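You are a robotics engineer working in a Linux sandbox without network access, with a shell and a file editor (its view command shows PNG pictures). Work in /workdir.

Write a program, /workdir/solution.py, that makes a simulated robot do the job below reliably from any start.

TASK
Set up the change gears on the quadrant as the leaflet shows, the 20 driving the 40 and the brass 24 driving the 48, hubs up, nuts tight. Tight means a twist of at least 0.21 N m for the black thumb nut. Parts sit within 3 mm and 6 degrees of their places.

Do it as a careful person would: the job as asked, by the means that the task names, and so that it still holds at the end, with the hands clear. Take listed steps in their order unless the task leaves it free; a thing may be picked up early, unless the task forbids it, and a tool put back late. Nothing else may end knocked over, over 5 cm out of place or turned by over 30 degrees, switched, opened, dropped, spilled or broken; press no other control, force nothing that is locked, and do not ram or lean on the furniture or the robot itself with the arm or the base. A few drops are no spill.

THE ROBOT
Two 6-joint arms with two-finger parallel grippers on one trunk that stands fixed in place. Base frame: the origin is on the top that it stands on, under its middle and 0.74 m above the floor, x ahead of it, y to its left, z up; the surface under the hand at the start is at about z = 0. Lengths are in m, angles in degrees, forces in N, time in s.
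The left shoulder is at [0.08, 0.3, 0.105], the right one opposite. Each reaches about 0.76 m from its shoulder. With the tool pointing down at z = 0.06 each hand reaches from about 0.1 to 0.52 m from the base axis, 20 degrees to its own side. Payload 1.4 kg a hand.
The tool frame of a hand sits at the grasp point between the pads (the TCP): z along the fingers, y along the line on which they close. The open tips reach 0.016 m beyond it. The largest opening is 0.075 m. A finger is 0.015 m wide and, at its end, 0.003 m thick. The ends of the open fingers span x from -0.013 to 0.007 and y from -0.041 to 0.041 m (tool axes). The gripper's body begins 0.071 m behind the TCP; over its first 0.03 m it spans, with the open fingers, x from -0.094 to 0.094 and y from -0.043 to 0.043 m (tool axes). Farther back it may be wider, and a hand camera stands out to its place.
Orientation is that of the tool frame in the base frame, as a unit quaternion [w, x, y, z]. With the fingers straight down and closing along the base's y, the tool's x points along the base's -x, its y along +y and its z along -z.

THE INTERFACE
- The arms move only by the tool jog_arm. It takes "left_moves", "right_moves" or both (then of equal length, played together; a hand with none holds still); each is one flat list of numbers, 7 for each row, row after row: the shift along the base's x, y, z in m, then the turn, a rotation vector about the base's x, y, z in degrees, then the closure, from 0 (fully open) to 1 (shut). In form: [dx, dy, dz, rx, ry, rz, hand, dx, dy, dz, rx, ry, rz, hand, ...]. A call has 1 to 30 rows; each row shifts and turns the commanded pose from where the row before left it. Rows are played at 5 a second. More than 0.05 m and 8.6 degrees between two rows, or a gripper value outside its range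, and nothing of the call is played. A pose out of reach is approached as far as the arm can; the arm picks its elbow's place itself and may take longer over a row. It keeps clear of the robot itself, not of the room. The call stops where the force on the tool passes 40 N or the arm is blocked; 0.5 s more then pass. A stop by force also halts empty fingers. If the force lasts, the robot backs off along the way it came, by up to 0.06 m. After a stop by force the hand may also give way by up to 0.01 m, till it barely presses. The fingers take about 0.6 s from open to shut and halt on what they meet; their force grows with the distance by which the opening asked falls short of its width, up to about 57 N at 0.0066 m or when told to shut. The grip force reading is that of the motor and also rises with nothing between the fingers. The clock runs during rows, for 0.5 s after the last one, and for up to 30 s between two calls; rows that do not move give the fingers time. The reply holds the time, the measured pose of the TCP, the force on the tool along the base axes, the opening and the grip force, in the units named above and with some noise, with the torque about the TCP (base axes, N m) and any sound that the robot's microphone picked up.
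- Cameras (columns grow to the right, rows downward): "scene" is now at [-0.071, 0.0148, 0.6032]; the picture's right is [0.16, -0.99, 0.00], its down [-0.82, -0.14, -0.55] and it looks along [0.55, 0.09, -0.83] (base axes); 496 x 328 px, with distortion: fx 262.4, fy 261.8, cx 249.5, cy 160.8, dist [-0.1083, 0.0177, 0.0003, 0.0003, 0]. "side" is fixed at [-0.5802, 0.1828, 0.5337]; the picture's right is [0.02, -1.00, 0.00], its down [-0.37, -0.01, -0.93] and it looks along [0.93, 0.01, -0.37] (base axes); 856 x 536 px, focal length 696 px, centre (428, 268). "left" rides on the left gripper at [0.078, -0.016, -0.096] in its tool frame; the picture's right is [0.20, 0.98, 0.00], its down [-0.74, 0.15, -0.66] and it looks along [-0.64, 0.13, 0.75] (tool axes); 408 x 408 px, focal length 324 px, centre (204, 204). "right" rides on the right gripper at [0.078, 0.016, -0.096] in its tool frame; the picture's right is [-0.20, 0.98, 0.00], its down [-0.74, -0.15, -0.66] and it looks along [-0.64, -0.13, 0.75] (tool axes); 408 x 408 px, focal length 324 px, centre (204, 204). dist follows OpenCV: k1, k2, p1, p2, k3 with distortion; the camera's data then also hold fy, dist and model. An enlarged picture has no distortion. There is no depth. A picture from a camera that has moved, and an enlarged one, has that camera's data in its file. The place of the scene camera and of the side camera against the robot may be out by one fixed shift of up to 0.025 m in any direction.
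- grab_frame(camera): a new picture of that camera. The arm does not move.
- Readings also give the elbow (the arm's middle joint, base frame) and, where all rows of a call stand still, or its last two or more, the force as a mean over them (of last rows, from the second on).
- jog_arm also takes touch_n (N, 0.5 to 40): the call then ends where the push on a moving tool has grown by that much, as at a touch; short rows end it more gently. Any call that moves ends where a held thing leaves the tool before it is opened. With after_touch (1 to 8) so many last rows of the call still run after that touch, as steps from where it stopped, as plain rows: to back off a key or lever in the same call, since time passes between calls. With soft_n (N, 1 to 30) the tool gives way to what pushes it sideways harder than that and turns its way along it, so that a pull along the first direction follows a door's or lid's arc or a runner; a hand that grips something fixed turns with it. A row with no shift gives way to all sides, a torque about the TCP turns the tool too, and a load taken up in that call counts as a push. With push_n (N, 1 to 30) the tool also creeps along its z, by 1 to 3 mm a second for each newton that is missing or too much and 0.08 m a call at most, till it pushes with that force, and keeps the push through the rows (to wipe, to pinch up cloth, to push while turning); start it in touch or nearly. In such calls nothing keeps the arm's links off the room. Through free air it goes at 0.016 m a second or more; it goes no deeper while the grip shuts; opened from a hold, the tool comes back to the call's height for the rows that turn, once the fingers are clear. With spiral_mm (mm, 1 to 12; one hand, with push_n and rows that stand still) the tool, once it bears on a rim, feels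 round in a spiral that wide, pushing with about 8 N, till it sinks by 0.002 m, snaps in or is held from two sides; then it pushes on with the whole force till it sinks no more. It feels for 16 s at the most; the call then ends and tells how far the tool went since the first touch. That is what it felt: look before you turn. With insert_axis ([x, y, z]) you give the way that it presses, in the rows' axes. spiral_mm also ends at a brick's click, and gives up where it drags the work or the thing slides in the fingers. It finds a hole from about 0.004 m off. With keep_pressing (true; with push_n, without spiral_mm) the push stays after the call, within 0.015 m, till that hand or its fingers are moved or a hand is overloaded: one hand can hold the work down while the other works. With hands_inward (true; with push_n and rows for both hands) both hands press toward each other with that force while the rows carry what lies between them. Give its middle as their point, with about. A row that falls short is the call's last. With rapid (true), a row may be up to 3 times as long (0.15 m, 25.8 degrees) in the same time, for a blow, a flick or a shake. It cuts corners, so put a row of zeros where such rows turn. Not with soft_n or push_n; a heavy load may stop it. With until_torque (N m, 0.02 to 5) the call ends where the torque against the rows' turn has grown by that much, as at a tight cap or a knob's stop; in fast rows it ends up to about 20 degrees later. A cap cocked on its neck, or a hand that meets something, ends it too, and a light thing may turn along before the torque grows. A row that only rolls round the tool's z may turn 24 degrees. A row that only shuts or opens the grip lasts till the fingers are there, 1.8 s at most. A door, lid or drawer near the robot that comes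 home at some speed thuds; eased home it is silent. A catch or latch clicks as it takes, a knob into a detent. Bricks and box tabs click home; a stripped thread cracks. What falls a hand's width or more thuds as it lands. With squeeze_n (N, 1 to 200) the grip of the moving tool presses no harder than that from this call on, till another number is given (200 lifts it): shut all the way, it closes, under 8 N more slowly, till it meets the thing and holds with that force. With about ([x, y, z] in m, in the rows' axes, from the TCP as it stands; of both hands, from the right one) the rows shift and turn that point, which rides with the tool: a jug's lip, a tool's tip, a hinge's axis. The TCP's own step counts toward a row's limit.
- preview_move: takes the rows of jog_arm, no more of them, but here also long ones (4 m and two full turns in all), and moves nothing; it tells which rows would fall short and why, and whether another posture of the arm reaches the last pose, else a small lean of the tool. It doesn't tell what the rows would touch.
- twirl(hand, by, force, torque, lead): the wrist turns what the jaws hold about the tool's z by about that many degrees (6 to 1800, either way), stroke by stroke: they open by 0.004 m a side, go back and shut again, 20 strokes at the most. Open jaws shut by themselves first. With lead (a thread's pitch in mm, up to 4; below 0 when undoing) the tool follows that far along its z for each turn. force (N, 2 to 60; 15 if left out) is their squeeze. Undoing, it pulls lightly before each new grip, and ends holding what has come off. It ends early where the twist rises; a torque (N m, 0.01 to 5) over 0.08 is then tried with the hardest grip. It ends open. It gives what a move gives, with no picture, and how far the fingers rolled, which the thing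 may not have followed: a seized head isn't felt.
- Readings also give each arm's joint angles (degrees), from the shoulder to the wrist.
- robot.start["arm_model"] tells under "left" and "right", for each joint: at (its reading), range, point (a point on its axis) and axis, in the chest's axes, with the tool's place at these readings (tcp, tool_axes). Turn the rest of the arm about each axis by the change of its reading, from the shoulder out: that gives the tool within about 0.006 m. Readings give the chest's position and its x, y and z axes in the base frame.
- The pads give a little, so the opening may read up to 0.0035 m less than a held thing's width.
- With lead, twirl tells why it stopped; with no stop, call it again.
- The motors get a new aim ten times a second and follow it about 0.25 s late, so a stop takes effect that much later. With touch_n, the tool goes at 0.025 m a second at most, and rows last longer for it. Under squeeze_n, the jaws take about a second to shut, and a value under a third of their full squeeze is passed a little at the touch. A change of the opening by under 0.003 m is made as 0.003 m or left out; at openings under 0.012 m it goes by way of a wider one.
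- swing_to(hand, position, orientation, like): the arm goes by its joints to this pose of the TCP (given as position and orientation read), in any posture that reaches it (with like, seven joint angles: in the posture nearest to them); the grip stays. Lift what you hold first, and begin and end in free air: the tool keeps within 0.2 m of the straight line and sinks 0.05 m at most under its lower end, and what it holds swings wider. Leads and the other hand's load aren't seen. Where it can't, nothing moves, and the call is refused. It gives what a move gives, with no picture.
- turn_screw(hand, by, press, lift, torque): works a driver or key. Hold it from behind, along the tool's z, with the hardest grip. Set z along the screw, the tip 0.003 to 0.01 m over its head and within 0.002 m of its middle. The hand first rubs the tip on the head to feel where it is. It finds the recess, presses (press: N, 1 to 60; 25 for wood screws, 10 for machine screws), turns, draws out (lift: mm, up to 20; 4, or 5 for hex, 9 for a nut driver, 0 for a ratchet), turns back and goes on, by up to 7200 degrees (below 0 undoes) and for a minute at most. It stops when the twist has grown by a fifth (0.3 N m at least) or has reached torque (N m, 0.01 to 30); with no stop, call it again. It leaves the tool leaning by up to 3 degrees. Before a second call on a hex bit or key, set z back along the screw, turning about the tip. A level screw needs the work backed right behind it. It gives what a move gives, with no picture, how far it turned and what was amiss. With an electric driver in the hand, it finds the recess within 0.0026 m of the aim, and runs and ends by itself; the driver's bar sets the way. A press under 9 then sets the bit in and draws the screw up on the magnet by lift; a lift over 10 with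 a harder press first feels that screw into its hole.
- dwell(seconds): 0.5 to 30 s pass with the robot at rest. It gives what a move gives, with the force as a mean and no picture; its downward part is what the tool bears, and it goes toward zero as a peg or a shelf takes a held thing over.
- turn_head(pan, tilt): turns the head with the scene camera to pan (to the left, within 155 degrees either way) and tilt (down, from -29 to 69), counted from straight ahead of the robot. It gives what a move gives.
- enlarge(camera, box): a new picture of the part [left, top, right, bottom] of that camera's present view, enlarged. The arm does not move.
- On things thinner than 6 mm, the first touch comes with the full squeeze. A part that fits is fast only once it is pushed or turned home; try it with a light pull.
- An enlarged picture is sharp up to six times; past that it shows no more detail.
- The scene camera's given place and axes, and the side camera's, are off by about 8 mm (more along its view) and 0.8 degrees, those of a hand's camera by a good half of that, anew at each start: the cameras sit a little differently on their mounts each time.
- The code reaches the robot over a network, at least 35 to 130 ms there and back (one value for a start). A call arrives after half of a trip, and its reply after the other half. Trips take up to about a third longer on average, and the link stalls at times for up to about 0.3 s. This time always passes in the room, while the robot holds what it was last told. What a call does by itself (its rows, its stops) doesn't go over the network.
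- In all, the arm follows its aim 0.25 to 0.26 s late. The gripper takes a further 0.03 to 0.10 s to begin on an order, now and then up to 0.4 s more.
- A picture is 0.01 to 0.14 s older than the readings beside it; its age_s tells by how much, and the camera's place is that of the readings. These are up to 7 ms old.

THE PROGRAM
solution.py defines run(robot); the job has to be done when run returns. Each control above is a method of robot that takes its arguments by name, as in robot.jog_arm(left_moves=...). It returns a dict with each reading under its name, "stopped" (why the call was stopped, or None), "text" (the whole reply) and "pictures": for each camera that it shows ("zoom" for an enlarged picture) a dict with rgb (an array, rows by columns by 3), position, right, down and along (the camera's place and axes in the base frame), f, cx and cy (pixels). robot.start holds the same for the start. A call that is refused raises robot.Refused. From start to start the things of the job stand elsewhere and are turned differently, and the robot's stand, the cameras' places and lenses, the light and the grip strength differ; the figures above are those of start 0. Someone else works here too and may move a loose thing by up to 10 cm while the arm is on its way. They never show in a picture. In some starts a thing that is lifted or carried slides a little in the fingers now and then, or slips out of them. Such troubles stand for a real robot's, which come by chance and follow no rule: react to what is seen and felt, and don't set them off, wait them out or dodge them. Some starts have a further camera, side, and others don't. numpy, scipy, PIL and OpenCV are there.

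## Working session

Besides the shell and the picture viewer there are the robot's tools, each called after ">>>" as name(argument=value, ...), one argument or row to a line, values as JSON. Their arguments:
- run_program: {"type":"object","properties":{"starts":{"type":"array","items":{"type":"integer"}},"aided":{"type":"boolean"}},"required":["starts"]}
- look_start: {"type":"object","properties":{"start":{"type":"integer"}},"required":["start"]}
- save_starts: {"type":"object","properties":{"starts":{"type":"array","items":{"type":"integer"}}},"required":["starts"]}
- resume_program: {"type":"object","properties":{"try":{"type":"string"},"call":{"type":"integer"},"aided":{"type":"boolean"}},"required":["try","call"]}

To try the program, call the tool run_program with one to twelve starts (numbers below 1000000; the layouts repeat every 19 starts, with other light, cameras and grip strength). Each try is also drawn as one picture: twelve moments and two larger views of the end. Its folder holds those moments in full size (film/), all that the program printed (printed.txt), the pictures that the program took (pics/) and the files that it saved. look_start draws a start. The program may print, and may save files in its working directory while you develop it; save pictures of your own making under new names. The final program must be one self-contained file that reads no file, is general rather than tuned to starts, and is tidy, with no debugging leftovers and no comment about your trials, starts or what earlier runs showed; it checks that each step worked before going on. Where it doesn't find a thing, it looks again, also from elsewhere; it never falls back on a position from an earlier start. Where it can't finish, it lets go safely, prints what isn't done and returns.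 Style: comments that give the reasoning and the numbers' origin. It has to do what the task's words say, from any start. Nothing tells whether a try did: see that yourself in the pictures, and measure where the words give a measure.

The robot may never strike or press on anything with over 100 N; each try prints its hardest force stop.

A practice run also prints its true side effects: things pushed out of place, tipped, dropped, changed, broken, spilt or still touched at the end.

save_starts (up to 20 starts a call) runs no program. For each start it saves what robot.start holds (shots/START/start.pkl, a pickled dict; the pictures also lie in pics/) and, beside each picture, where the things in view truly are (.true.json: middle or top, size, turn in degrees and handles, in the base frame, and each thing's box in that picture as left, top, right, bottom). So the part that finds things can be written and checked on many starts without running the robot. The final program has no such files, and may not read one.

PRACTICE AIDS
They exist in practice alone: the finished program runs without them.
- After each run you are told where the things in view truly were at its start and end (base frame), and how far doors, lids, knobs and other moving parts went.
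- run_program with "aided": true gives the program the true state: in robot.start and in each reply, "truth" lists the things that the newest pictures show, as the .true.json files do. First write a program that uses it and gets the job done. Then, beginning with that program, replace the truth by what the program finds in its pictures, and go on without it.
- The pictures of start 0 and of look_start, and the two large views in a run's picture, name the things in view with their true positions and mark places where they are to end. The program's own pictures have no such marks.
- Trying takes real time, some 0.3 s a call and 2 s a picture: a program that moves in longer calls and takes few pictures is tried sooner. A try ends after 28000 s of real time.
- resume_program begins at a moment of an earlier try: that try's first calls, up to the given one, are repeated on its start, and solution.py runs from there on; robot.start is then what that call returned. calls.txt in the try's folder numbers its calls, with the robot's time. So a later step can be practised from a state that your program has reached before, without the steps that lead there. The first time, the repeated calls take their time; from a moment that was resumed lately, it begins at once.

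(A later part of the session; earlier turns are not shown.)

```bash
cd /workdir; ls; ls runs/010_start0 | head -50; cat runs/010_start0/log.txt | cut -c1-260 | head -150
```

```text
__pycache__
ba.py
dbg.py
exp1.py
exp2.py
exp3.py
exp4.py
exp5.py
exp_base.py
f1.py
fit0.py
kin0.py
lay.py
lib.py
mk.sh
mont.py
my
p1.py
p2.py
pics
q1.py
q2.py
runs
shots
solution.py
src
start0
t1.py
t10.py
t11.py
t12.py
t13.py
t14.py
t15.py
t16.py
t2.py
t3.py
t4.py
t5.py
t6.py
t7.py
t8.py
t9.py
calls.txt
film
film.png
log.txt
pics
printed.txt
solution.py
v001_plate.jpg
v002_plate.jpg
v003_plate.jpg
v004_stock.jpg
v005_plate.jpg
v006_plate.jpg
v007_plate.jpg
v008_plate.jpg
v009_plate.jpg
v010_bush.jpg
v011_bush.jpg
v012_bush.jpg
v013_bush.jpg
v014_bush.jpg
v015_bush.jpg
v016_bush.jpg
views.pkl
[21]   v1 plate share 0.74 [7.6, 27.3, 7.8, 0.6, 0.3, 30.0] sd [1.1, 0.3, 1.4, 0.1, 0.1, 0.0] rng -2.4 2.4s
[21]   v2 plate share 0.74 [-1.7, -0.5, 2.1, -0.0, 0.0, -0.0] sd [1.2, 0.4, 1.6, 0.1, 0.1, 0.0] rng -0.0 0.5s
[21]   v3 plate share 0.74 [-0.0, -0.0, 0.0, -0.0, 0.0, -0.0] sd [1.2, 0.4, 1.6, 0.1, 0.1, 0.0] rng -0.0 0.5s
[21] take_stock -> [('was', 160.0, -98.0), ('was', 199.0, -68.0), ('was', 236.0, -38.0), ('48-', 320.0, -101.0), ('nut', 246.0, -177.0), ('spa', 444.0, 31.0), ('nut', 282.0, 19.0), ('nut', 390.0, -16.0), ('20-', 572.0, 432.0), ('40-', 494.0, 353.0), ('spa', 17
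[25]   v0 fingers share 0.74 [1.8, 3.7, -6.9, -0.2, 0.0, 0.2] sd [0.2, 0.1, 0.3, 0.2, 0.2, 0.2] rng -0.0 0.1s
[26]   v5 plate share 0.77 [0.9, 18.0, -8.9, 0.4, 2.9, -0.7] sd [0.5, 0.2, 0.5, 0.0, 0.1, 0.1] rng 0.0 0.6s
[28]   v0 fingers share 0.71 [-0.0, 0.0, -0.3, -0.1, -0.0, -0.0] sd [0.2, 0.1, 0.3, 0.2, 0.2, 0.2] rng -0.0 0.2s
[29]   v6 plate share 0.79 [-0.6, -2.0, 1.3, -0.2, -0.1, -0.1] sd [0.3, 0.5, 0.5, 0.0, 0.0, 0.1] rng 0.0 0.5s
[31]   v0 fingers share 0.66 [0.0, 0.1, -0.3, -0.1, 0.0, 0.1] sd [0.2, 0.1, 0.3, 0.2, 0.2, 0.2] rng -0.0 0.1s
[32]   v7 plate share 0.62 [0.3, 1.0, -1.0, -0.3, 0.0, 0.2] sd [0.3, 0.7, 0.3, 0.0, 0.0, 0.1] rng -0.0 0.5s
[35]   v0 fingers share 0.63 [0.2, 0.0, 0.4, 0.1, -0.0, 0.0] sd [0.2, 0.1, 0.3, 0.2, 0.2, 0.2] rng 0.0 0.1s
[36]   v8 plate share 0.61 [0.8, -0.2, 1.4, -0.4, -0.0, 0.0] sd [0.7, 0.3, 0.2, 0.0, 0.0, 0.0] rng 0.0 0.4s
[38]   v0 fingers share 0.70 [0.0, 0.0, -0.0, -0.1, 0.1, 0.0] sd [0.2, 0.1, 0.3, 0.2, 0.2, 0.2] rng -0.0 0.1s
[39]   v9 plate share 0.70 [0.6, 1.7, 0.0, 0.1, 0.3, 0.1] sd [0.5, 0.1, 0.6, 0.0, 0.0, 0.0] rng 0.0 0.5s
[39] calibrate -> ('left', [-0.1, -0.3, 0.3, -2.8, -1.2, -0.2], [-17.9, -16.8, 0.7, -1.9, -3.4, 6.8], [0.31, 0.05, -0.15], 'resid', [[0.2, 0.1, -0.4, -0.1, 0.0, -0.1], [0.4, 0.1, -0.5, 0.1, 0.1, -0.1], [-0.1, 0.9, 0.4, 0.3, -0.1, 0.0], [0.4, -0.4, 0.4, -0.1, -
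[39] ===== bush A
[39] plan -> ('bush', [326.9, 259.1, 0.0], 0, False, 'left', 'direct', False, 'q', [-5.0, 9.0, 116.0, 50.0, 2.0, 4.0], 'pitch', 8)
[43]   v10 bush share 0.58 [-0.5, 0.1, 0.4, 0.2, -0.1, -0.0] sd [0.5, 0.0, 0.9, 0.0, 0.1, 1.1] rng -0.1 0.1s
[43]   key None best 58 0.28 rival 0.25 az -126
[43] plan -> ('bush', [326.1, 258.8, 0.4], 5, False, 'left', 'direct', False, 'q', [-5.0, 9.0, 116.0, 50.0, 2.0, 4.0], 'pitch', 8)
[52]   v11 bush share 0.05 [2.0, 0.9, -0.1, 0.2, -1.0, -0.1] sd [0.5, 0.2, 0.7, 0.3, 1.0, 0.7] rng -0.2 0.1s
[52]   v12 bush share 0.11 [3.1, 1.7, -24.9, 0.2, 1.7, -0.1] sd [0.8, 0.3, 1.1, 0.4, 1.4, 0.7] rng -0.1 0.1s
[52] take TROUBLE the bush is not seen in the hand
[52] TROUBLE the bush is not seen in the hand
[52] mount ('bush', 'A')
[55]   v13 bush share 0.03 [0.8, -1.0, 0.9, -0.1, -0.2, 0.0] sd [0.5, 0.2, 0.9, 0.3, 1.1, 0.7] rng -0.2 0.1s
[55]   v14 bush share 0.03 [-5.6, -2.1, 2.9, -0.1, -5.2, 0.0] sd [0.9, 0.2, 1.6, 0.3, 2.8, 0.7] rng -0.4 0.1s
[55] take_aim TROUBLE the bush is not seen in the hand
[55] mount TROUBLE the bush is not seen in the hand
[55] TROUBLE the bush is not seen in the hand
[55] mount ('bush', 'A')
[57]   v15 bush share 0.04 [-0.2, -0.7, 0.4, -0.1, -0.0, 0.0] sd [0.5, 0.2, 0.8, 0.3, 1.2, 0.7] rng -0.0 0.1s
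[57]   v16 bush share 0.02 [-6.4, -1.8, 0.0, -0.1, 1.4, 0.1] sd [1.2, 0.2, 1.7, 0.4, 4.0, 0.7] rng -0.4 0.1s
[57] take_aim TROUBLE the bush is not seen in the hand
[57] mount TROUBLE the bush is not seen in the hand
[57] TROUBLE the bush is not seen in the hand
```

```bash
cd /workdir; wc -l src/*; cat src/a_geom.py src/b_shapes.py
```

```text
  116 src/a_geom.py
  190 src/b_shapes.py
  261 src/c_vision.py
  137 src/d_survey.py
  204 src/e_arm.py
  194 src/f_bench.py
  202 src/g_hands.py
  219 src/h_job.py
 1523 total
import itertools

import cv2
import numpy as np
from scipy import ndimage
from scipy.optimize import least_squares
from scipy.spatial import cKDTree
from scipy.spatial.transform import Rotation

DEG = np.pi / 180
UP = np.array([0.0, 0.0, 1.0])


class Trouble(Exception):
    """A step did not work and has to be tried afresh."""


# ---------------------------------------------------------------------------
# Poses: 4 x 4 matrices, lengths in mm, angles in radians
# ---------------------------------------------------------------------------

def rot(vector):
    return cv2.Rodrigues(np.array(vector, float))[0]


def rot_log(R):
    return Rotation.from_matrix(R).as_rotvec()


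def pose(R=np.eye(3), p=(0, 0, 0)):
    T = np.eye(4)
    T[:3, :3], T[:3, 3] = R, p
    return T


def inv(T):
    return pose(T[:3, :3].T, -T[:3, :3].T @ T[:3, 3])


def upright(p, yaw=0.0):
    return pose(rot(yaw * UP), p)


def yaw_of(T):
    return np.arctan2(T[1, 0], T[0, 0])


def apply(T, points):
    return np.asarray(points, float) @ T[:3, :3].T + T[:3, 3]


def moved(T, shift=(0, 0, 0), turn=(0, 0, 0)):
    """T shifted, and turned about its own origin, both along the outer axes."""
    return pose(rot(turn) @ T[:3, :3], T[:3, 3] + shift)


def offset(A, B):
    """The shift and the turn with which moved() takes A to B."""
    return np.r_[B[:3, 3] - A[:3, 3], rot_log(B[:3, :3] @ A[:3, :3].T)]


def wrap(angle, period=2 * np.pi):
    return (angle + period / 2) % period - period / 2


def hand_axes(yaw, pitch):
    """Tool axes with the fingers closing level, pointing down and by pitch towards yaw."""
    return rot(yaw * UP) @ rot([0, np.pi - pitch, 0])


# ---------------------------------------------------------------------------
# The arm's links, from robot.start["arm_model"] with all joints turned to zero
# ---------------------------------------------------------------------------

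SHOULDER, UPPER_ARM, FOREARM, WRIST = 20.0, 264.0, np.array([-60.0, 0, 245.0]), 74.0
HAND = np.array([44.0, 0, 166.3])
FOREARM_BEND = np.arctan2(FOREARM[0], FOREARM[2])
# The robot's joint ranges, but the elbow stops short of straight, where the arm cannot be steered.
JOINT_LOW = np.radians([-145, -88, 24, -88, -88, -118])
JOINT_HIGH = np.radians([145, 118, 175, 88, 88, 118])


def links(q):
    """Elbow, forearm's end, the wrist's pose and the tool's pose, from the first joint."""
    R = rot(q[0] * UP)
    shoulder = R[:, 0] * SHOULDER
    R = R @ rot([0, q[1], 0])
    elbow = shoulder + R[:, 2] * UPPER_ARM
    R = R @ rot([0, q[2], 0])
    end = elbow + R @ FOREARM
    R = R @ rot([0, q[3], 0])
    wrist = pose(R, end + R[:, 2] * WRIST)
    R = R @ rot([q[4], 0, 0]) @ rot(q[5] * UP)
    return elbow, end, wrist, pose(R, wrist[:3, 3] + R @ HAND)


def joints(T):
    """The inverse of links(). A pose out of reach gives a straight elbow."""
    wrist = T[:3, 3] - T[:3, :3] @ HAND
    heading = np.arctan2(wrist[1], wrist[0])
    M = rot(-heading * UP) @ T[:3, :3]
    pitch = np.arctan2(M[0, 2], M[2, 2]) % (2 * np.pi)
    out = np.hypot(wrist[0], wrist[1]) - SHOULDER - WRIST * np.sin(pitch)
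    up = wrist[2] - WRIST * np.cos(pitch)
    a, b = UPPER_ARM, np.linalg.norm(FOREARM)
    bend = np.arccos(np.clip((out ** 2 + up ** 2 - a * a - b * b) / (2 * a * b), -1, 1))
    shoulder = np.arctan2(out, up) - np.arctan2(b * np.sin(bend), a + b * np.cos(bend))
    elbow = bend - FOREARM_BEND
    return np.array([heading, shoulder, elbow, pitch - shoulder - elbow,
                     -np.arcsin(np.clip(M[1, 2], -1, 1)), np.arctan2(M[1, 0], M[1, 1])])


def joint_margin(q):
    return min((q - JOINT_LOW).min(), (JOINT_HIGH - q).min())


# ---------------------------------------------------------------------------
# What the things look like. All sizes were measured in enlarged pictures.
# ---------------------------------------------------------------------------

SPACING = 1.5  # between the points that stand for an edge


def circle(radius, z, x=0.0, y=0.0):
    """Edge points, one row each: the place and the edge's direction."""
    a = np.linspace(0, 2 * np.pi, max(12, round(2 * np.pi * radius / SPACING)), endpoint=False)
    c, s = np.cos(a), np.sin(a)
    return np.c_[x + radius * c, y + radius * s, z + 0 * a, -s, c, 0 * a]


def line(*corners, spacing=SPACING):
    """Edge points along straight lines from corner to corner."""
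    rows = []
    for a, b in zip(np.array(corners, float), np.array(corners[1:], float)):
        length = np.linalg.norm(b - a)
        count = max(1, round(length / spacing))
        rows += [np.r_[a + (b - a) * (k + 0.5) / count, (b - a) / length] for k in range(count)]
    return np.array(rows)


def place_edges(T, edges):
    return np.c_[apply(T, edges[:, :3]), edges[:, 3:] @ T[:3, :3].T]


class Shape:
    """A turned part, standing on z = 0.

    rings (radius, z) are its circular edges and walls (radius, from z, to z) its outlines.
    tubes (inner radius, outer radius, from z, to z) fill it, and hide what is behind them.
    marks are the edges that depend on how it is turned; the key or keyway is along +x.
    slabs (pose, half length, half width, radius added all round, from z, to z) fill what is not round.
    """

    def __init__(self, name, rings=(), walls=(), tubes=(), marks=(), slabs=(), colour="grey", teeth=0,
                 width=0.0, grip_z=0.0, squeeze=25):
        self.name, self.walls, self.tubes, self.colour, self.teeth = name, walls, tubes, colour, teeth
        self.rings = np.vstack([np.empty((0, 6))] + [circle(*ring) for ring in rings])
        self.marks = np.vstack([np.empty((0, 6)), *marks])
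        self.solids = [(np.eye(4), 0, 0, *tube[1:]) for tube in tubes] + list(slabs)
        self.radius = max([np.hypot(*solid[1:3]) + solid[3] for solid in self.solids], default=0)
        self.height = max([solid[5] for solid in self.solids], default=0)
        self.hulls = []  # point sets whose convex hulls fill it
        for T, length, width, radius, low, high in self.solids:
            points = np.vstack([circle(max(radius, 1), z)[:, :3] for z in (low, high)])
            self.hulls.append(apply(T, points + np.sign(points) * [length, width, 0]))
        # Where it is gripped: the width there, the height of the finger tips, the force in N.
        self.width, self.grip_z, self.squeeze = width, grip_z, squeeze


# The keyway's mouth, and the foot of its 1 mm chamfer.
KEYWAY = np.vstack([line((9.6, 4, 20), (13.1, 4, 20), (13.1, -4, 20), (9.6, -4, 20), spacing=0.8),
                    line((9, 3, 19), (12.1, 3, 19), (12.1, -3, 19), (9, -3, 19), spacing=0.8)])
KEY = np.vstack([line((11.9, y, 5), (11.9, y, 37.5), (9.1, y, 40.3)) for y in (-2.27, 2.27)]
                + [line((x, -2.2, z), (x, 2.2, z), spacing=0.7) for x, z in ((11.9, 37.5), (9.1, 40.3))])
TEETH_TOP = 11.0


def tooth_edges(count):
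    """The teeth seen on the gear's face. Module 2: the pitch radius in mm is the tooth count."""
    flank = [(count - 2.2, 1.7), (count, 1.25), (count + 1.85, 0.55)]
    corners = flank + [(x, -y) for x, y in flank[::-1]]
    tooth = line(*[(x, y, TEETH_TOP - 0.25) for x, y in corners], spacing=3)
    root = np.array([[count - 2.7, 0, TEETH_TOP - 0.25, 0, 1, 0]])
    pitch = 2 * np.pi / count
    tooth = np.vstack([tooth, place_edges(upright((0, 0, 0), pitch / 2), root)])
    return np.vstack([place_edges(upright((0, 0, 0), k * pitch), tooth) for k in range(count)])


def gear(count, colour="grey"):
    return Shape(f"{count}-tooth gear",
                 rings=[(15.4, TEETH_TOP), (15.4, 19.55), (14.95, 20), (10.25, 20), (9.25, 19)],
                 walls=[(15.4, 12, 19)],
                 tubes=[(9.25, count + 2, 0, TEETH_TOP - 0.3), (9.25, 15.4, 0, 19), (10.25, 14.95, 19, 20)],
                 marks=[tooth_edges(count)], colour=colour, teeth=count,
                 width=31, grip_z=TEETH_TOP + 1.5, squeeze=50 if count > 30 else 35)


GEAR_20, GEAR_24, GEAR_32, GEAR_40, GEAR_48 = gear(20), gear(24, "warm"), gear(32), gear(40), gear(48)
BUSH = Shape("bush", rings=[(13, 0.5), (13, 3.6), (9.05, 4), (9, 43.1), (8.2, 44), (7.2, 44), (6.2, 43)],
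             walls=[(9, 6, 42)], tubes=[(6.2, 13, 0, 3.6), (6.2, 9, 0, 43), (7.2, 8.2, 43, 44)],
             marks=[KEY], colour="warm", width=18, grip_z=20)
SPACER = Shape("spacer", rings=[(16, 0.45), (16, 19.55), (15.55, 20), (10.25, 20), (9.25, 19)],
               walls=[(16, 1, 19)], tubes=[(9.25, 16, 0, 19), (10.25, 15.55, 19, 20)],
               marks=[KEYWAY], colour="red", width=32, grip_z=6)
WASHER = Shape("washer", rings=[(14, 0.4), (14, 4.6), (13.6, 5), (4.96, 5), (4.34, 4.4)],
               tubes=[(4.34, 14, 0, 4.4), (4.96, 13.6, 4.4, 5)], width=28, grip_z=0.8)
NUT = Shape("nut", rings=[(13.8, 6.8), (13.8, 17.3), (13.2, 18), (5.2, 18), (4.2, 17)],
            walls=[(13.9, 8, 16.5)], tubes=[(4.2, 9, 0, 6.8), (4.2, 13.8, 6.8, 17), (5.2, 13.2, 17, 18)],
            width=28, grip_z=6.5)
PEG_SEAT = 20.0  # a washer on the peg strip lies this high

# A stud stands on its collar: a 12 mm shaft, then an M8 thread.
SHOULDER_Z, STUD_TOP = 44.0, 60.6
STUD = Shape("stud", rings=[(15, -0.55), (6.1, 0), (6.1, SHOULDER_Z), (2.9, STUD_TOP)],
             walls=[(6, 2, 42), (3.85, 47, 58)],
             tubes=[(0, 15, -4, -0.6), (0, 6, 0, SHOULDER_Z), (0, 3.85, SHOULDER_Z, 59.5), (0, 2.9, 59.5, STUD_TOP)])

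# The quadrant's frame has its origin on the collar of the middle stud.
COLLAR_Z = 35.0  # above the table
STUDS = {"A": (60.4, 0.0, 0.0), "B": (0.0, 0.0, 0.0), "C": (-64.53, -32.82, 0.0)}
PLATE_Z = -4.1
PLATE_CORNERS = [(60.4, 0, 24), (0, 0, 30), (-64.53, -32.82, 30), (11.55, -42.45, 23.8)]  # x, y, radius


def plate_edges():
    """The outline of the quadrant's plate, which wraps its four round corners, and the hole in it."""
    corners = np.vstack([circle(r, PLATE_Z, x, y) for x, y, r in PLATE_CORNERS])[:, :2]
    hull = cv2.convexHull(corners.astype(np.float32))[:, 0]
    outline = line(*[(x, y, PLATE_Z) for x, y in (*hull, hull[0])])
    return np.vstack([outline[::2], circle(12.7, PLATE_Z, *PLATE_CORNERS[3][:2])])


PLATE = Shape("plate", marks=[plate_edges()],
              slabs=[(upright((x, y, 0)), 0, 0, radius, -16, PLATE_Z) for x, y, radius in PLATE_CORNERS]
              + [(upright((-2, -16.4, 0), 14.7 * DEG), 40, 9, 26, -16, PLATE_Z),
                 (upright((-4.5, 0, 0), 14.7 * DEG), 65, 50, 0, -COLLAR_Z, -26)])  # the last is its foot
STRIP = Shape("peg strip", slabs=[(np.eye(4), 70, 22, 0, 0, PEG_SEAT)], colour="warm")
# The leaflet's frame is at the middle of its lower edge, with x pointing behind it.
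LEAFLET_WIDTH = 420
LEAFLET = Shape("leaflet", slabs=[(pose(rot([0, -62 * DEG, 0])) @ upright((150, 0, 0)), 150, LEAFLET_WIDTH / 2, 0, -5, 0),
                                  (upright((96, 0, 0)), 96, LEAFLET_WIDTH / 2, 0, 0, 5)])

# The robot's own mast, which leans back by 11 degrees, and the foot of an arm.
MAST = Shape("mast", tubes=[(0, 52, 0, 55), (0, 42, 0, 110)],
             slabs=[(pose(rot([0, -11 * DEG, 0]), (0, 0, 90)), 0, 0, 24, 0, 350)])
ARM_FOOT = Shape("arm's foot", tubes=[(0, 55, 0, 150)], slabs=[(np.eye(4), 38, 102, 0, 0, 5)])
WALL = Shape("wall", slabs=[(upright((500, 0, 0)), 500, 2000, 0, 0, 2000)])
UNKNOWN = Shape("unknown thing", tubes=[(0, 50, 0, 44)])
# Hands travel above the tallest loose part, wherever someone may have put it.
LAYER = Shape("loose parts", slabs=[(np.eye(4), 2000, 2000, 0, 0, 44)])

# The fingers in the tool's frame, with y counted from the gripping face.
TIP_Z, TIP_X = 12.5, 5.8
FINGER_BACK = [(-6.2, 0, TIP_Z), (-10.1, 0, 8.5), (-20.5, 0, -4), (-35.3, 0, -25)]
FINGER_FRONT = [(TIP_X, 0, TIP_Z), (TIP_X, 2.5, TIP_Z), (TIP_X, 4.9, 0), (TIP_X, 7.5, -15)]
FINGER_ROOT = [(TIP_X, 0, -60), (TIP_X, 25, -60), (-70, 0, -55), (-70, 25, -60)]


def finger(points, side, opening):
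    return [(x, side * (y + opening / 2), z) for x, y, z in points]


class Thing:
    """A shape at a pose. Its marks count only when it is known how it is turned."""

    def __init__(self, shape, T, turned=False):
        self.shape, self.T, self.turned = shape, T, turned
        self.seen, self.relays = False, 0  # whether a hand has looked at it, and how often it was moved nearer

    @property
    def place(self):
        return self.T[:3, 3]

    def edges(self, eye):
        rows = [self.shape.rings] + [self.shape.marks] * self.turned
        x, y, _ = apply(inv(self.T), eye)
        for radius, low, high in self.shape.walls:
            for side in (-1, 1):
                a = np.arctan2(y, x) + side * np.arccos(min(1, radius / np.hypot(x, y)))
                rows.append(line(*[(radius * np.cos(a), radius * np.sin(a), z) for z in (low, high)]))
        return place_edges(self.T, np.vstack(rows))

    def hides(self, points, eye):
        """Whether the ray from each point to the eye runs through one of the tubes."""
        start = apply(inv(self.T), points)
        ray = apply(inv(self.T), eye) - start
        ray[np.abs(ray) < 1e-9] = 1e-9
        nearest = -(start[:, :2] * ray[:, :2]).sum(1) / (ray[:, :2] ** 2).sum(1)
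        hidden = np.zeros(len(points), bool)
        for inner, outer, low, high in self.shape.tubes:
            a, b = np.sort(np.clip([(z - start[:, 2]) / ray[:, 2] for z in (low + 0.05, high - 0.05)], 0, 1), 0)
            r = [np.hypot(*(start[:, :2] + t[:, None] * ray[:, :2]).T) for t in (a, b, np.clip(nearest, a, b))]
            hidden |= (b > a) & (r[2] < outer - 0.05) & (np.maximum(r[0], r[1]) > inner + 0.05)
        return hidden

    def hulls(self):
        return [apply(self.T, points) for points in self.shape.hulls]


def visible_edges(things, eye, others=()):
    edges = np.vstack([thing.edges(eye) for thing in things])
    for thing in (*things, *others):
        edges = edges[~thing.hides(edges[:, :3], eye)]
    return edges
```

```bash
cd /workdir; cat src/c_vision.py src/d_survey.py
```

```text
# ---------------------------------------------------------------------------
# Pictures
# ---------------------------------------------------------------------------

# Materials by log(red / green) and log(blue / green), counted from the green cloth of the same
# picture, which takes out the camera's colour cast. "warm" is wood, copper and brass.
MATERIALS = [("cloth", 0.03, 0.01), ("grey", 0.19, 0.15), ("grey", 0.25, 0.25),
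             ("olive", 0.2, -0.08), ("olive", 0.16, -0.25), ("red", 0.95, -0.05), ("red", 0.68, 0.12),
             ("warm", 0.47, -0.15), ("warm", 0.62, -0.4), ("warm", 0.4, -0.6)]
DIRECTIONS = 12  # bins for the direction of an edge


class View:
    """A picture, and the pose T of its camera: x to the right, y down, z along the view."""

    def __init__(self, picture, T):
        self.rgb, self.f, self.T = picture["rgb"], picture["f"], T
        self.centre = np.array([picture["cx"], picture["cy"]]) - 0.5
        self.size = np.array(self.rgb.shape[1::-1])
        self.covered = np.zeros(self.rgb.shape[:2], np.uint8)
        # The square root gives edges in shadow as much weight as bright ones.
        self.root = np.sqrt(self.rgb.astype(np.float32) + 4)
        self.others = ()  # things that may hide what is being fitted
        self.cache = {}

    @property
    def eye(self):
        return self.T[:3, 3]

    def pixels(self, points):
        X = apply(inv(self.T), points)
        return self.centre + self.f * X[..., :2] / np.maximum(X[..., 2:], 1)

    def ground(self, pixels, z):
        """The points at height z that the pixels show."""
        rays = np.insert((np.asarray(pixels) - self.centre) / self.f, 2, 1, -1) @ self.T[:3, :3].T
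        return self.eye + rays * (z - self.eye[2]) / np.minimum(rays[..., 2:], -0.01)

    def mm_per_pixel(self, point):
        return max(apply(inv(self.T), point)[2], 30) / self.f

    def project(self, edges):
        """Pixels of edge points, and the directions across the edge there."""
        u = self.pixels(edges[:, :3])
        along = self.pixels(edges[:, :3] + 0.01 * edges[:, 3:]) - u
        return u, along[:, ::-1] * [1, -1] / (np.linalg.norm(along, axis=1, keepdims=True) + 1e-12)

    def paint(self, image, hulls, corner=(0, 0), value=1):
        for points in hulls:
            points = points[apply(inv(self.T), points)[:, 2] > 15]
            if len(points) > 2:
                hull = cv2.convexHull(np.round(8 * (self.pixels(points) - corner)).astype(np.int32))
                cv2.fillConvexPoly(image, hull, value, shift=3)
        return image

    def cover(self, hulls):
        """Marks what stands in the way, with a rim of four pixels."""
        self.covered |= cv2.dilate(self.paint(np.zeros_like(self.covered), hulls), np.ones((9, 9)))

    def shows(self, pixels):
        x, y = np.clip(np.round(pixels), 0, self.size - 1).astype(int).T
        return ((pixels > 3) & (pixels < self.size - 4)).all(1) & (self.covered[y, x] == 0)

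    def slopes(self, blur, scale=1.0):
        """Gradients of the three colours along x and y, in units of the picture's own grain."""
        if (blur, scale) not in self.cache:
            image = cv2.resize(self.root, None, fx=scale, fy=scale, interpolation=cv2.INTER_AREA)
            image = cv2.GaussianBlur(image, (0, 0), blur)
            g = np.dstack([cv2.Sobel(image, cv2.CV_32F, *order, ksize=1) / 2 for order in ((1, 0), (0, 1))])
            grain = np.percentile(np.linalg.norm(g[::3, ::3], axis=2), 35)
            self.cache[blur, scale] = g / max(grain, 0.02)
        return self.cache[blur, scale]

    def across(self, pixels, normals, steps, blur=0.8):
        """Edge strength along the normals, averaged over three pixels of the edge's length."""
        g, total = self.slopes(blur), 0
        for k in (-1.5, 0, 1.5):
            start = pixels + k * normals[:, ::-1] * [-1, 1]
            at = (start[:, None] + normals[:, None] * steps[:, None]).astype(np.float32)
            for i in (0, 1):
                part = np.ascontiguousarray(g[..., 3 * i:3 * i + 3])
                total = total + cv2.remap(part, at, None, cv2.INTER_LINEAR) * normals[:, i, None, None]
        return np.linalg.norm(total, axis=2) / 3

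    def edge_maps(self, scale):
        """For each direction, 0 to 1: how clearly an edge across it passes each pixel."""
        if scale not in self.cache:
            g = self.slopes(0.9, scale)
            G = [np.linalg.norm(g[..., :3] * np.float32(np.cos(a)) + g[..., 3:] * np.float32(np.sin(a)), axis=2)
                 for a in np.arange(DIRECTIONS) * np.pi / DIRECTIONS]
            G = [np.maximum(G[k] - G[k - DIRECTIONS // 2], 0) for k in range(DIRECTIONS)]
            self.cache[scale] = np.array([cv2.GaussianBlur(e / (e + 3), (0, 0), 0.7) for e in G])
        return self.cache[scale]

    def chroma(self):
        L = np.log(cv2.GaussianBlur(self.rgb.astype(np.float32), (0, 0), 1.2) + 3)
        return L[..., [0, 2]] - L[..., 1:2]

    def material(self, name):
        """Where the picture shows that material. An eighth of the picture has to be cloth."""
        if "material" not in self.cache:
            chroma = self.chroma()
            lit = chroma[self.rgb[..., 1] > 25]
            chroma -= np.median(lit[lit[:, 0] <= np.percentile(lit[:, 0], 20)], 0) if len(lit) else 0
            self.cache["material"] = np.argmin([((chroma - np.float32(m[1:])) ** 2).sum(2) for m in MATERIALS], 0)
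        return np.array([m[0] == name for m in MATERIALS], np.uint8)[self.cache["material"]]


def search(view, guesses, pivot, spread, grain):
    """Tries each guess (a set of edges) at every shift in the picture, in steps of grain mm.

    Returns the index of the best guess and its shift in the world.
    """
    mm = view.mm_per_pixel(pivot)
    scale = min(1.0, 2 ** (round(2 * np.log2(mm / grain)) / 2))
    reach = int(2.5 * spread * scale / mm) + 2
    pad = reach + 1
    maps = np.pad(view.edge_maps(scale), ((0, 0), (pad, pad), (pad, pad)))
    steps = np.arange(-reach, reach + 1) * mm / scale
    penalty = 0.01 * (steps ** 2 + steps[:, None] ** 2) / (spread + grain) ** 2
    best = (-1.0, 0, np.zeros(3))
    for index, edges in enumerate(guesses):
        u, n = view.project(edges)
        seen = view.shows(u)
        bins = np.round(np.arctan2(n[:, 1], n[:, 0]) / np.pi * DIRECTIONS).astype(int) % DIRECTIONS
        corners = np.round((u[seen] + 0.5) * scale - 0.5).astype(int) + pad - reach
        total = sum(maps[k, y:y + len(steps), x:x + len(steps)] for k, (x, y) in zip(bins[seen], corners))
        score = total / (seen.sum() + 10) - penalty
        if score.max() > best[0]:
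            y, x = np.unravel_index(score.argmax(), score.shape)
            best = (score.max(), index, view.T[:3, :2] @ steps[[x, y]])
    return best[1:]


class Fit:
    """Moves things, as one body, onto the edges in a picture.

    expected is where the body's frame T should be, and sigma its doubt (shift, then turn).
    The result is T, its covariance, and the share of the edges that the picture bears out.
    """

    def __init__(self, view, things, T, expected, sigma):
        local = [(thing, inv(T) @ thing.T) for thing in things]
        mm = view.mm_per_pixel(T[:3, 3])
        # Blur and chamfers leave the apparent size in doubt by about 0.15 mm, and with it the range.
        # A seventh unknown, a false shift along the line of sight, takes that up.
        size = np.std(visible_edges(things, view.eye)[:, :3], 0).max() * 1.4
        sight = (T[:3, 3] - view.eye) * 0.15 / size
        prior = np.diag(1 / np.r_[sigma, 1.0] ** 2)
        x = np.r_[offset(expected, T), 0.0]
        H, self.share = prior, 0.0
        for window in (1.0, 0.8, 0.6, 0.45, 0.3, 0.3, 0.3):
            seeming = moved(expected, x[:3] + x[6] * sight, x[3:6])
            edges = visible_edges([Thing(t.shape, seeming @ L, t.turned) for t, L in local], view.eye, view.others)
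            u, n = view.project(edges)
            seen = view.shows(u)
            if seen.sum() < 20:
                break
            P, u, n = edges[seen, :3], u[seen], n[seen]
            reach = max(window / mm, 1.5 + 1.5 * window)
            miss, weight = nearest_edges(view, u, n, reach)
            weight /= (1 + (miss / (0.35 * reach)) ** 2) ** 2
            normal = np.stack([((view.pixels(P + 0.01 * e) - u) * n).sum(1) / 0.01 for e in np.eye(3)], 1)
            J = np.c_[normal, np.cross(P - seeming[:3, 3], normal), normal @ sight]
            # Neighbouring points err together, so four of them count as one measurement.
            Jw = J * (weight / 4 / (0.3 ** 2 + (0.05 / mm) ** 2))[:, None]
            H = Jw.T @ J + prior
            x += np.linalg.solve(H, Jw.T @ miss - prior @ x)
            self.share = weight.mean()
        self.T, self.covariance = moved(expected, x[:3], x[3:6]), np.linalg.inv(H)[:6, :6]
        self.seeming = moved(self.T, x[6] * sight)


def nearest_edges(view, pixels, normals, reach):
    """How far along its normal each pixel is from an edge, and how clear that edge is, 0 to 1."""
    steps = np.arange(-np.ceil(reach) - 1, np.ceil(reach) + 1.1, 0.5)
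    g = view.across(pixels, normals, steps)
    peaks = g[:, 1:-1] * ((g[:, 1:-1] >= g[:, 2:]) & (g[:, 1:-1] > g[:, :-2]))
    i = (np.minimum(peaks, 10) * np.exp(-(steps[1:-1] / reach) ** 2)).argmax(1)
    k = np.arange(len(pixels))
    a, b, c = g[k, i], g[k, i + 1], g[k, i + 2]
    between = np.clip(0.25 * (a - c) / np.minimum(a - 2 * b + c, -1e-6), -0.5, 0.5)
    return steps[i + 1] + between, np.clip((peaks[k, i] - 1) / 3, 0, 1)


def locate(view, things, T, sigma, turns=(0.0,)):
    """Searches for a body whose frame is about T, at each of the turns about its axis, and fits it."""
    def body(frame):
        return [Thing(thing.shape, frame @ inv(T) @ thing.T, thing.turned) for thing in things]

    def outline(frame):
        edges = visible_edges(body(frame), view.eye, view.others)
        return place_edges(inv(frame), edges[::len(edges) // 400 + 1])

    sight = T[:3, 3] - view.eye
    points = visible_edges(things, view.eye)[:, :3]
    size = np.linalg.norm(points - points.mean(0), axis=1).max()
    # Shifts across the view are all tried. Range and turns are tried in steps that halve each round.
    spread = max(sigma[:3])
    steps = 1.2 * np.array([np.linalg.norm(sight * sigma[:3]) / (sight @ sight), *sigma[3:]])
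    frames = [T @ upright((0, 0, 0), turn) for turn in turns]
    expected = None
    while expected is None or size * steps.max() > 0.4:
        grain = max(0.3, spread / 15, size * steps.max() / 2.5)
        grid = list(itertools.product(*[(0, -step, step) if size * step > 0.8 * grain else (0,) for step in steps]))
        trials = [(moved(frame, sight * d, turn), edges) for frame, edges in zip(frames, map(outline, frames))
                  for d, *turn in grid]
        index, shift = search(view, [place_edges(*trial) for trial in trials], T[:3, 3], spread, grain)
        expected = frames[index // len(grid)] if expected is None else expected
        frames, spread, steps = [moved(trials[index][0], shift)], max(spread / 3, 1), steps * 0.6
    return Fit(view, body(frames[0]), frames[0], expected, sigma)


def edge_strength(view, edges):
    """0 to 1 for each edge point; not a number where the picture does not show it."""
    u, n = view.project(edges)
    g = view.across(u, n, np.array([-1.0, 0, 1]) * max(0.7, 0.15 / view.mm_per_pixel(edges[0, :3]))).max(1)
    return np.where(view.shows(u), g / (g + 4), np.nan)



def key_scores(view, thing, others, yaws):
    """For each yaw, 0 to 1: how well the picture shows the thing's key or keyway there."""
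    mm = view.mm_per_pixel(thing.place)
    plain, across = view.project(visible_edges([Thing(thing.shape, thing.T), *others], view.eye))
    tree = cKDTree(plain)
    frames = [thing.T @ upright((0, 0, 0), yaw - yaw_of(thing.T)) for yaw in yaws]
    marks = KEY if thing.shape is BUSH else KEYWAY
    edges = np.vstack([place_edges(T, marks) for T in frames])
    strength = edge_strength(view, edges)
    for other in (thing, *others):
        strength[other.hides(edges[:, :3], view.eye)] = np.nan
    # An edge that runs along one of the round edges would be there without the key, too.
    u, n = view.project(edges)
    distance, k = tree.query(u)
    strength[(distance * mm < 1.2) & (np.abs(((u - plain[k]) * across[k]).sum(1)) * mm < 0.5)
             & (np.abs((n * across[k]).sum(1)) > 0.9)] = np.nan
    strength = strength.reshape(len(yaws), -1)
    scores = np.nansum(strength, 1) / (np.isfinite(strength).sum(1) + 0.25 * len(marks))
    if thing.shape is BUSH:
        return scores
    # The notch also differs in colour from the face round it. Closing wipes out a printed number's strokes.
    notch = [(x, y, 20) for x in (10.4, 11.1, 11.8) for y in (-2, -1, 0, 1, 2)]
    u = view.pixels(np.array([apply(T, notch) for T in frames])).astype(np.float32)
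    wiped = cv2.morphologyEx(cv2.GaussianBlur(view.root, (0, 0), 0.7), cv2.MORPH_CLOSE, np.ones((int(1 / mm) + 1,) * 2))
    colours = cv2.remap(wiped, u, None, cv2.INTER_LINEAR)
    contrast = np.median(np.linalg.norm(colours - np.median(colours, (0, 1)), axis=2), 1)
    return scores * np.sqrt(ndimage.maximum_filter1d(contrast, len(yaws) // 15 | 1, mode="wrap") / contrast.max())


def key_yaw(view, thing, others=()):
    """The direction of the key or keyway, if the picture leaves no doubt. A gear's lies under a tooth."""
    yaws = yaw_of(thing.T) + np.linspace(0, 2 * np.pi, thing.shape.teeth or 240, endpoint=False)
    scores = key_scores(view, thing, others, yaws)
    best = yaws[scores.argmax()]
    rival = scores[np.abs(wrap(yaws - best)) > 25 * DEG].max()
    # A key is measured well only while its outer face is turned to the camera.
    towards = np.arctan2(*(view.eye - thing.place)[1::-1])
    if thing.shape is BUSH and (abs(wrap(best - towards)) > 75 * DEG or scores.max() < 0.35):
        return None
    return best if scores.max() > max(0.15, 1.35 * rival) else None
# ---------------------------------------------------------------------------
# Finding things on the table by their outline against the cloth
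# ---------------------------------------------------------------------------

def quadrant_things(T):
    return [Thing(PLATE, T, True)] + [Thing(STUD, T @ upright(place)) for place in STUDS.values()]


def stitch(whole, tiles, zoom):
    """One large picture from enlarged tiles, which all share the axes of the whole one."""
    f, centre = whole["f"] * zoom, np.array([whole["cx"], whole["cy"]]) * zoom
    size = tuple(int(side * zoom) for side in whole["rgb"].shape[1::-1])
    rgb = np.zeros((size[1], size[0], 3), np.uint8)
    for tile in (whole, *tiles):
        scale = f / tile["f"]
        x, y = centre - 0.5 - scale * (np.array([tile["cx"], tile["cy"]]) - 0.5)
        cv2.warpAffine(tile["rgb"], np.array([[scale, 0, x], [0, scale, y]]), size, rgb,
                       cv2.INTER_LINEAR, cv2.BORDER_TRANSPARENT)
    return dict(whole, rgb=rgb, f=f, cx=centre[0], cy=centre[1])


def from_above(view, image, z=0.0, step=4.0):
    """The image laid onto the level z, and the points that its pixels stand for."""
    x, y = np.meshgrid(np.arange(-200, 1000, step), np.arange(-700, 900, step), indexing="ij")
    points = np.dstack([x, y, z + 0 * x])
    return cv2.remap(image, view.pixels(points).astype(np.float32), None, cv2.INTER_NEAREST), points


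def largest_patch(mask):
    labels, count = ndimage.label(mask)
    return labels == 1 + np.bincount(labels.ravel(), minlength=count + 2)[1:].argmax()


def find_quadrant(view):
    """The plate is the only large olive patch that lies within the cloth."""
    cloth, points = from_above(view, view.material("cloth"), COLLAR_Z)
    olive = from_above(view, view.material("olive"), COLLAR_Z)[0]
    olive = largest_patch(ndimage.binary_opening(olive & ndimage.binary_fill_holes(cloth), iterations=2))
    if olive.sum() < 100:
        return None
    # The plate's middle is 15 mm from the middle stud, in a direction that is not known yet.
    T = upright(points[olive].mean(0))
    T = locate(view, quadrant_things(T), T, np.array([20, 20, 3, 0.01, 0.01, 0.05]), np.arange(0, 360, 5) * DEG).T
    for _ in range(2):
        fit = locate(view, quadrant_things(T), T, np.array([12, 12, 18, 0.014, 0.014, 0.05]))
        T = fit.T
    return fit


def find_leaflet(view):
    """The leaflet's lower edge has bright paper behind it, and cloth before it and past both ends."""
    cloth, points = from_above(view, view.material("cloth").astype(np.float32))
    light = from_above(view, view.rgb[..., 1].astype(np.float32))[0]
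    paper = (1 - cloth) * (light > 1.15 * np.median(light[cloth > 0]))
    x, y = np.mgrid[-240:241:4, -240:241:4]
    best = (0.0, None)
    for yaw in np.arange(-90, 90, 1.5) * DEG:
        behind, along = x * np.cos(yaw) + y * np.sin(yaw), np.abs(y * np.cos(yaw) - x * np.sin(yaw))
        within = along < LEAFLET_WIDTH / 2
        bands = [(paper, within & (behind > 0) & (behind < 16)), (cloth, within & (behind < 0) & (behind > -12)),
                 (cloth, ~within & (along < LEAFLET_WIDTH / 2 + 24) & (behind > 0) & (behind < 12))]
        score = sum(cv2.filter2D(image, -1, np.float32(band / band.sum())) for image, band in bands) / 3
        if score.max() > best[0]:
            best = (score.max(), upright(points.reshape(-1, 3)[score.argmax()], yaw))
    return [Thing(LEAFLET, best[1])] if best[0] > 0.7 else []


def find_table(view):
    """The corners of the cloth's outline."""
    cloth, points = from_above(view, view.material("cloth"))
    cloth = points[largest_patch(ndimage.binary_opening(cloth, iterations=3))]
    return cv2.approxPolyDP(cv2.convexHull(cloth[:, :2].astype(np.float32)), 8, True)[:, 0]


def match_outline(view, thing, reach):
    """Slides the thing's outline over the picture, by up to reach pixels.

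    The score is 1 where its material fills the outline and a 4 mm band round it has none.
    Returns the best places with their scores.
    """
    name = thing.shape.colour
    if name not in view.cache:
        view.cache[name] = (view.material(name) - np.float32(0.5)) * (view.covered == 0)
    hulls = thing.hulls()
    u = view.pixels(np.vstack(hulls))
    band = int(np.ceil(4 / view.mm_per_pixel(thing.place)))
    corner = np.floor(u.min(0)).astype(int) - band - 1
    size = np.ceil(u.max(0)).astype(int) + band + 2 - corner
    if size.max() > view.size.max():
        return []
    inside = view.paint(np.zeros(size[::-1], np.uint8), hulls, corner)
    ring = cv2.dilate(inside, cv2.getStructuringElement(cv2.MORPH_ELLIPSE, (2 * band + 1,) * 2)) - inside
    window = cv2.warpAffine(view.cache[name], np.c_[np.eye(2), reach - corner], tuple(size + 2 * reach),
                            flags=cv2.INTER_NEAREST)
    score = cv2.matchTemplate(window, np.float32(inside / inside.sum() - ring / ring.sum()), cv2.TM_CCORR)
    middle = thing.place + UP * thing.shape.height / 2
    found = []
    for y, x in np.argwhere((score > 0.25) & (score >= ndimage.maximum_filter(score, 3 * band))):
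        shift = view.ground(view.pixels(middle) + (x - reach, y - reach), middle[2]) - middle
        found.append((float(score[y, x]), Thing(thing.shape, moved(thing.T, shift))))
    return sorted(found, key=lambda pair: -pair[0])[:4]


def sightings(view, shape, wanted, z=0.0, yaws=(0.0,)):
    """Scored things of that shape, best first, from wherever wanted(place) holds."""
    # Over a step of 7 degrees the outline changes little.
    step = int(0.12 * view.f)
    mask = view.material(shape.colour) * (view.covered == 0)
    found = []
    for x, y in itertools.product(*[range(step // 2, side, step) for side in view.size]):
        place = view.ground((x, y), z + shape.height / 2) * [1, 1, 0] + UP * z
        near = mask[max(y - step, 0):y + step, max(x - step, 0):x + step]
        if near.sum() < 30 or not wanted(place, 2 * step * view.mm_per_pixel(place)):
            continue
        for yaw in yaws:
            for _, thing in match_outline(view, Thing(shape, upright(place, yaw)), step // 2 + 2):
                found += match_outline(view, thing, step // 6)[:1]
    return sorted([pair for pair in found if wanted(pair[1].place, 0)], key=lambda pair: -pair[0])


def find_strip(view, wanted):
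    """The washers hide part of its wood, so it scores less than other things."""
    found = sightings(view, STRIP, wanted, yaws=np.arange(0, 180, 10) * DEG)
    if not found or found[0][0] < 0.4:
        return None
    turned = [Thing(STRIP, moved(found[0][1].T, turn=UP * angle * DEG)) for angle in range(-6, 7, 2)]
    return max((pair for strip in turned for pair in match_outline(view, strip, 12)), key=lambda pair: pair[0])[1]


def shade_fits(view, thing):
    """Nuts and washers are alike in size and hue, but a washer is lighter than the cloth and a nut is not."""
    if thing.shape not in (NUT, WASHER):
        return True
    inside = view.paint(np.zeros_like(view.covered), thing.hulls())
    around = cv2.dilate(inside, np.ones((25, 25))) & view.material("cloth")
    light = around.any() and np.median(view.rgb[inside > 0]) > 1.2 * np.median(view.rgb[around > 0])
    return light == (thing.shape is WASHER)
```

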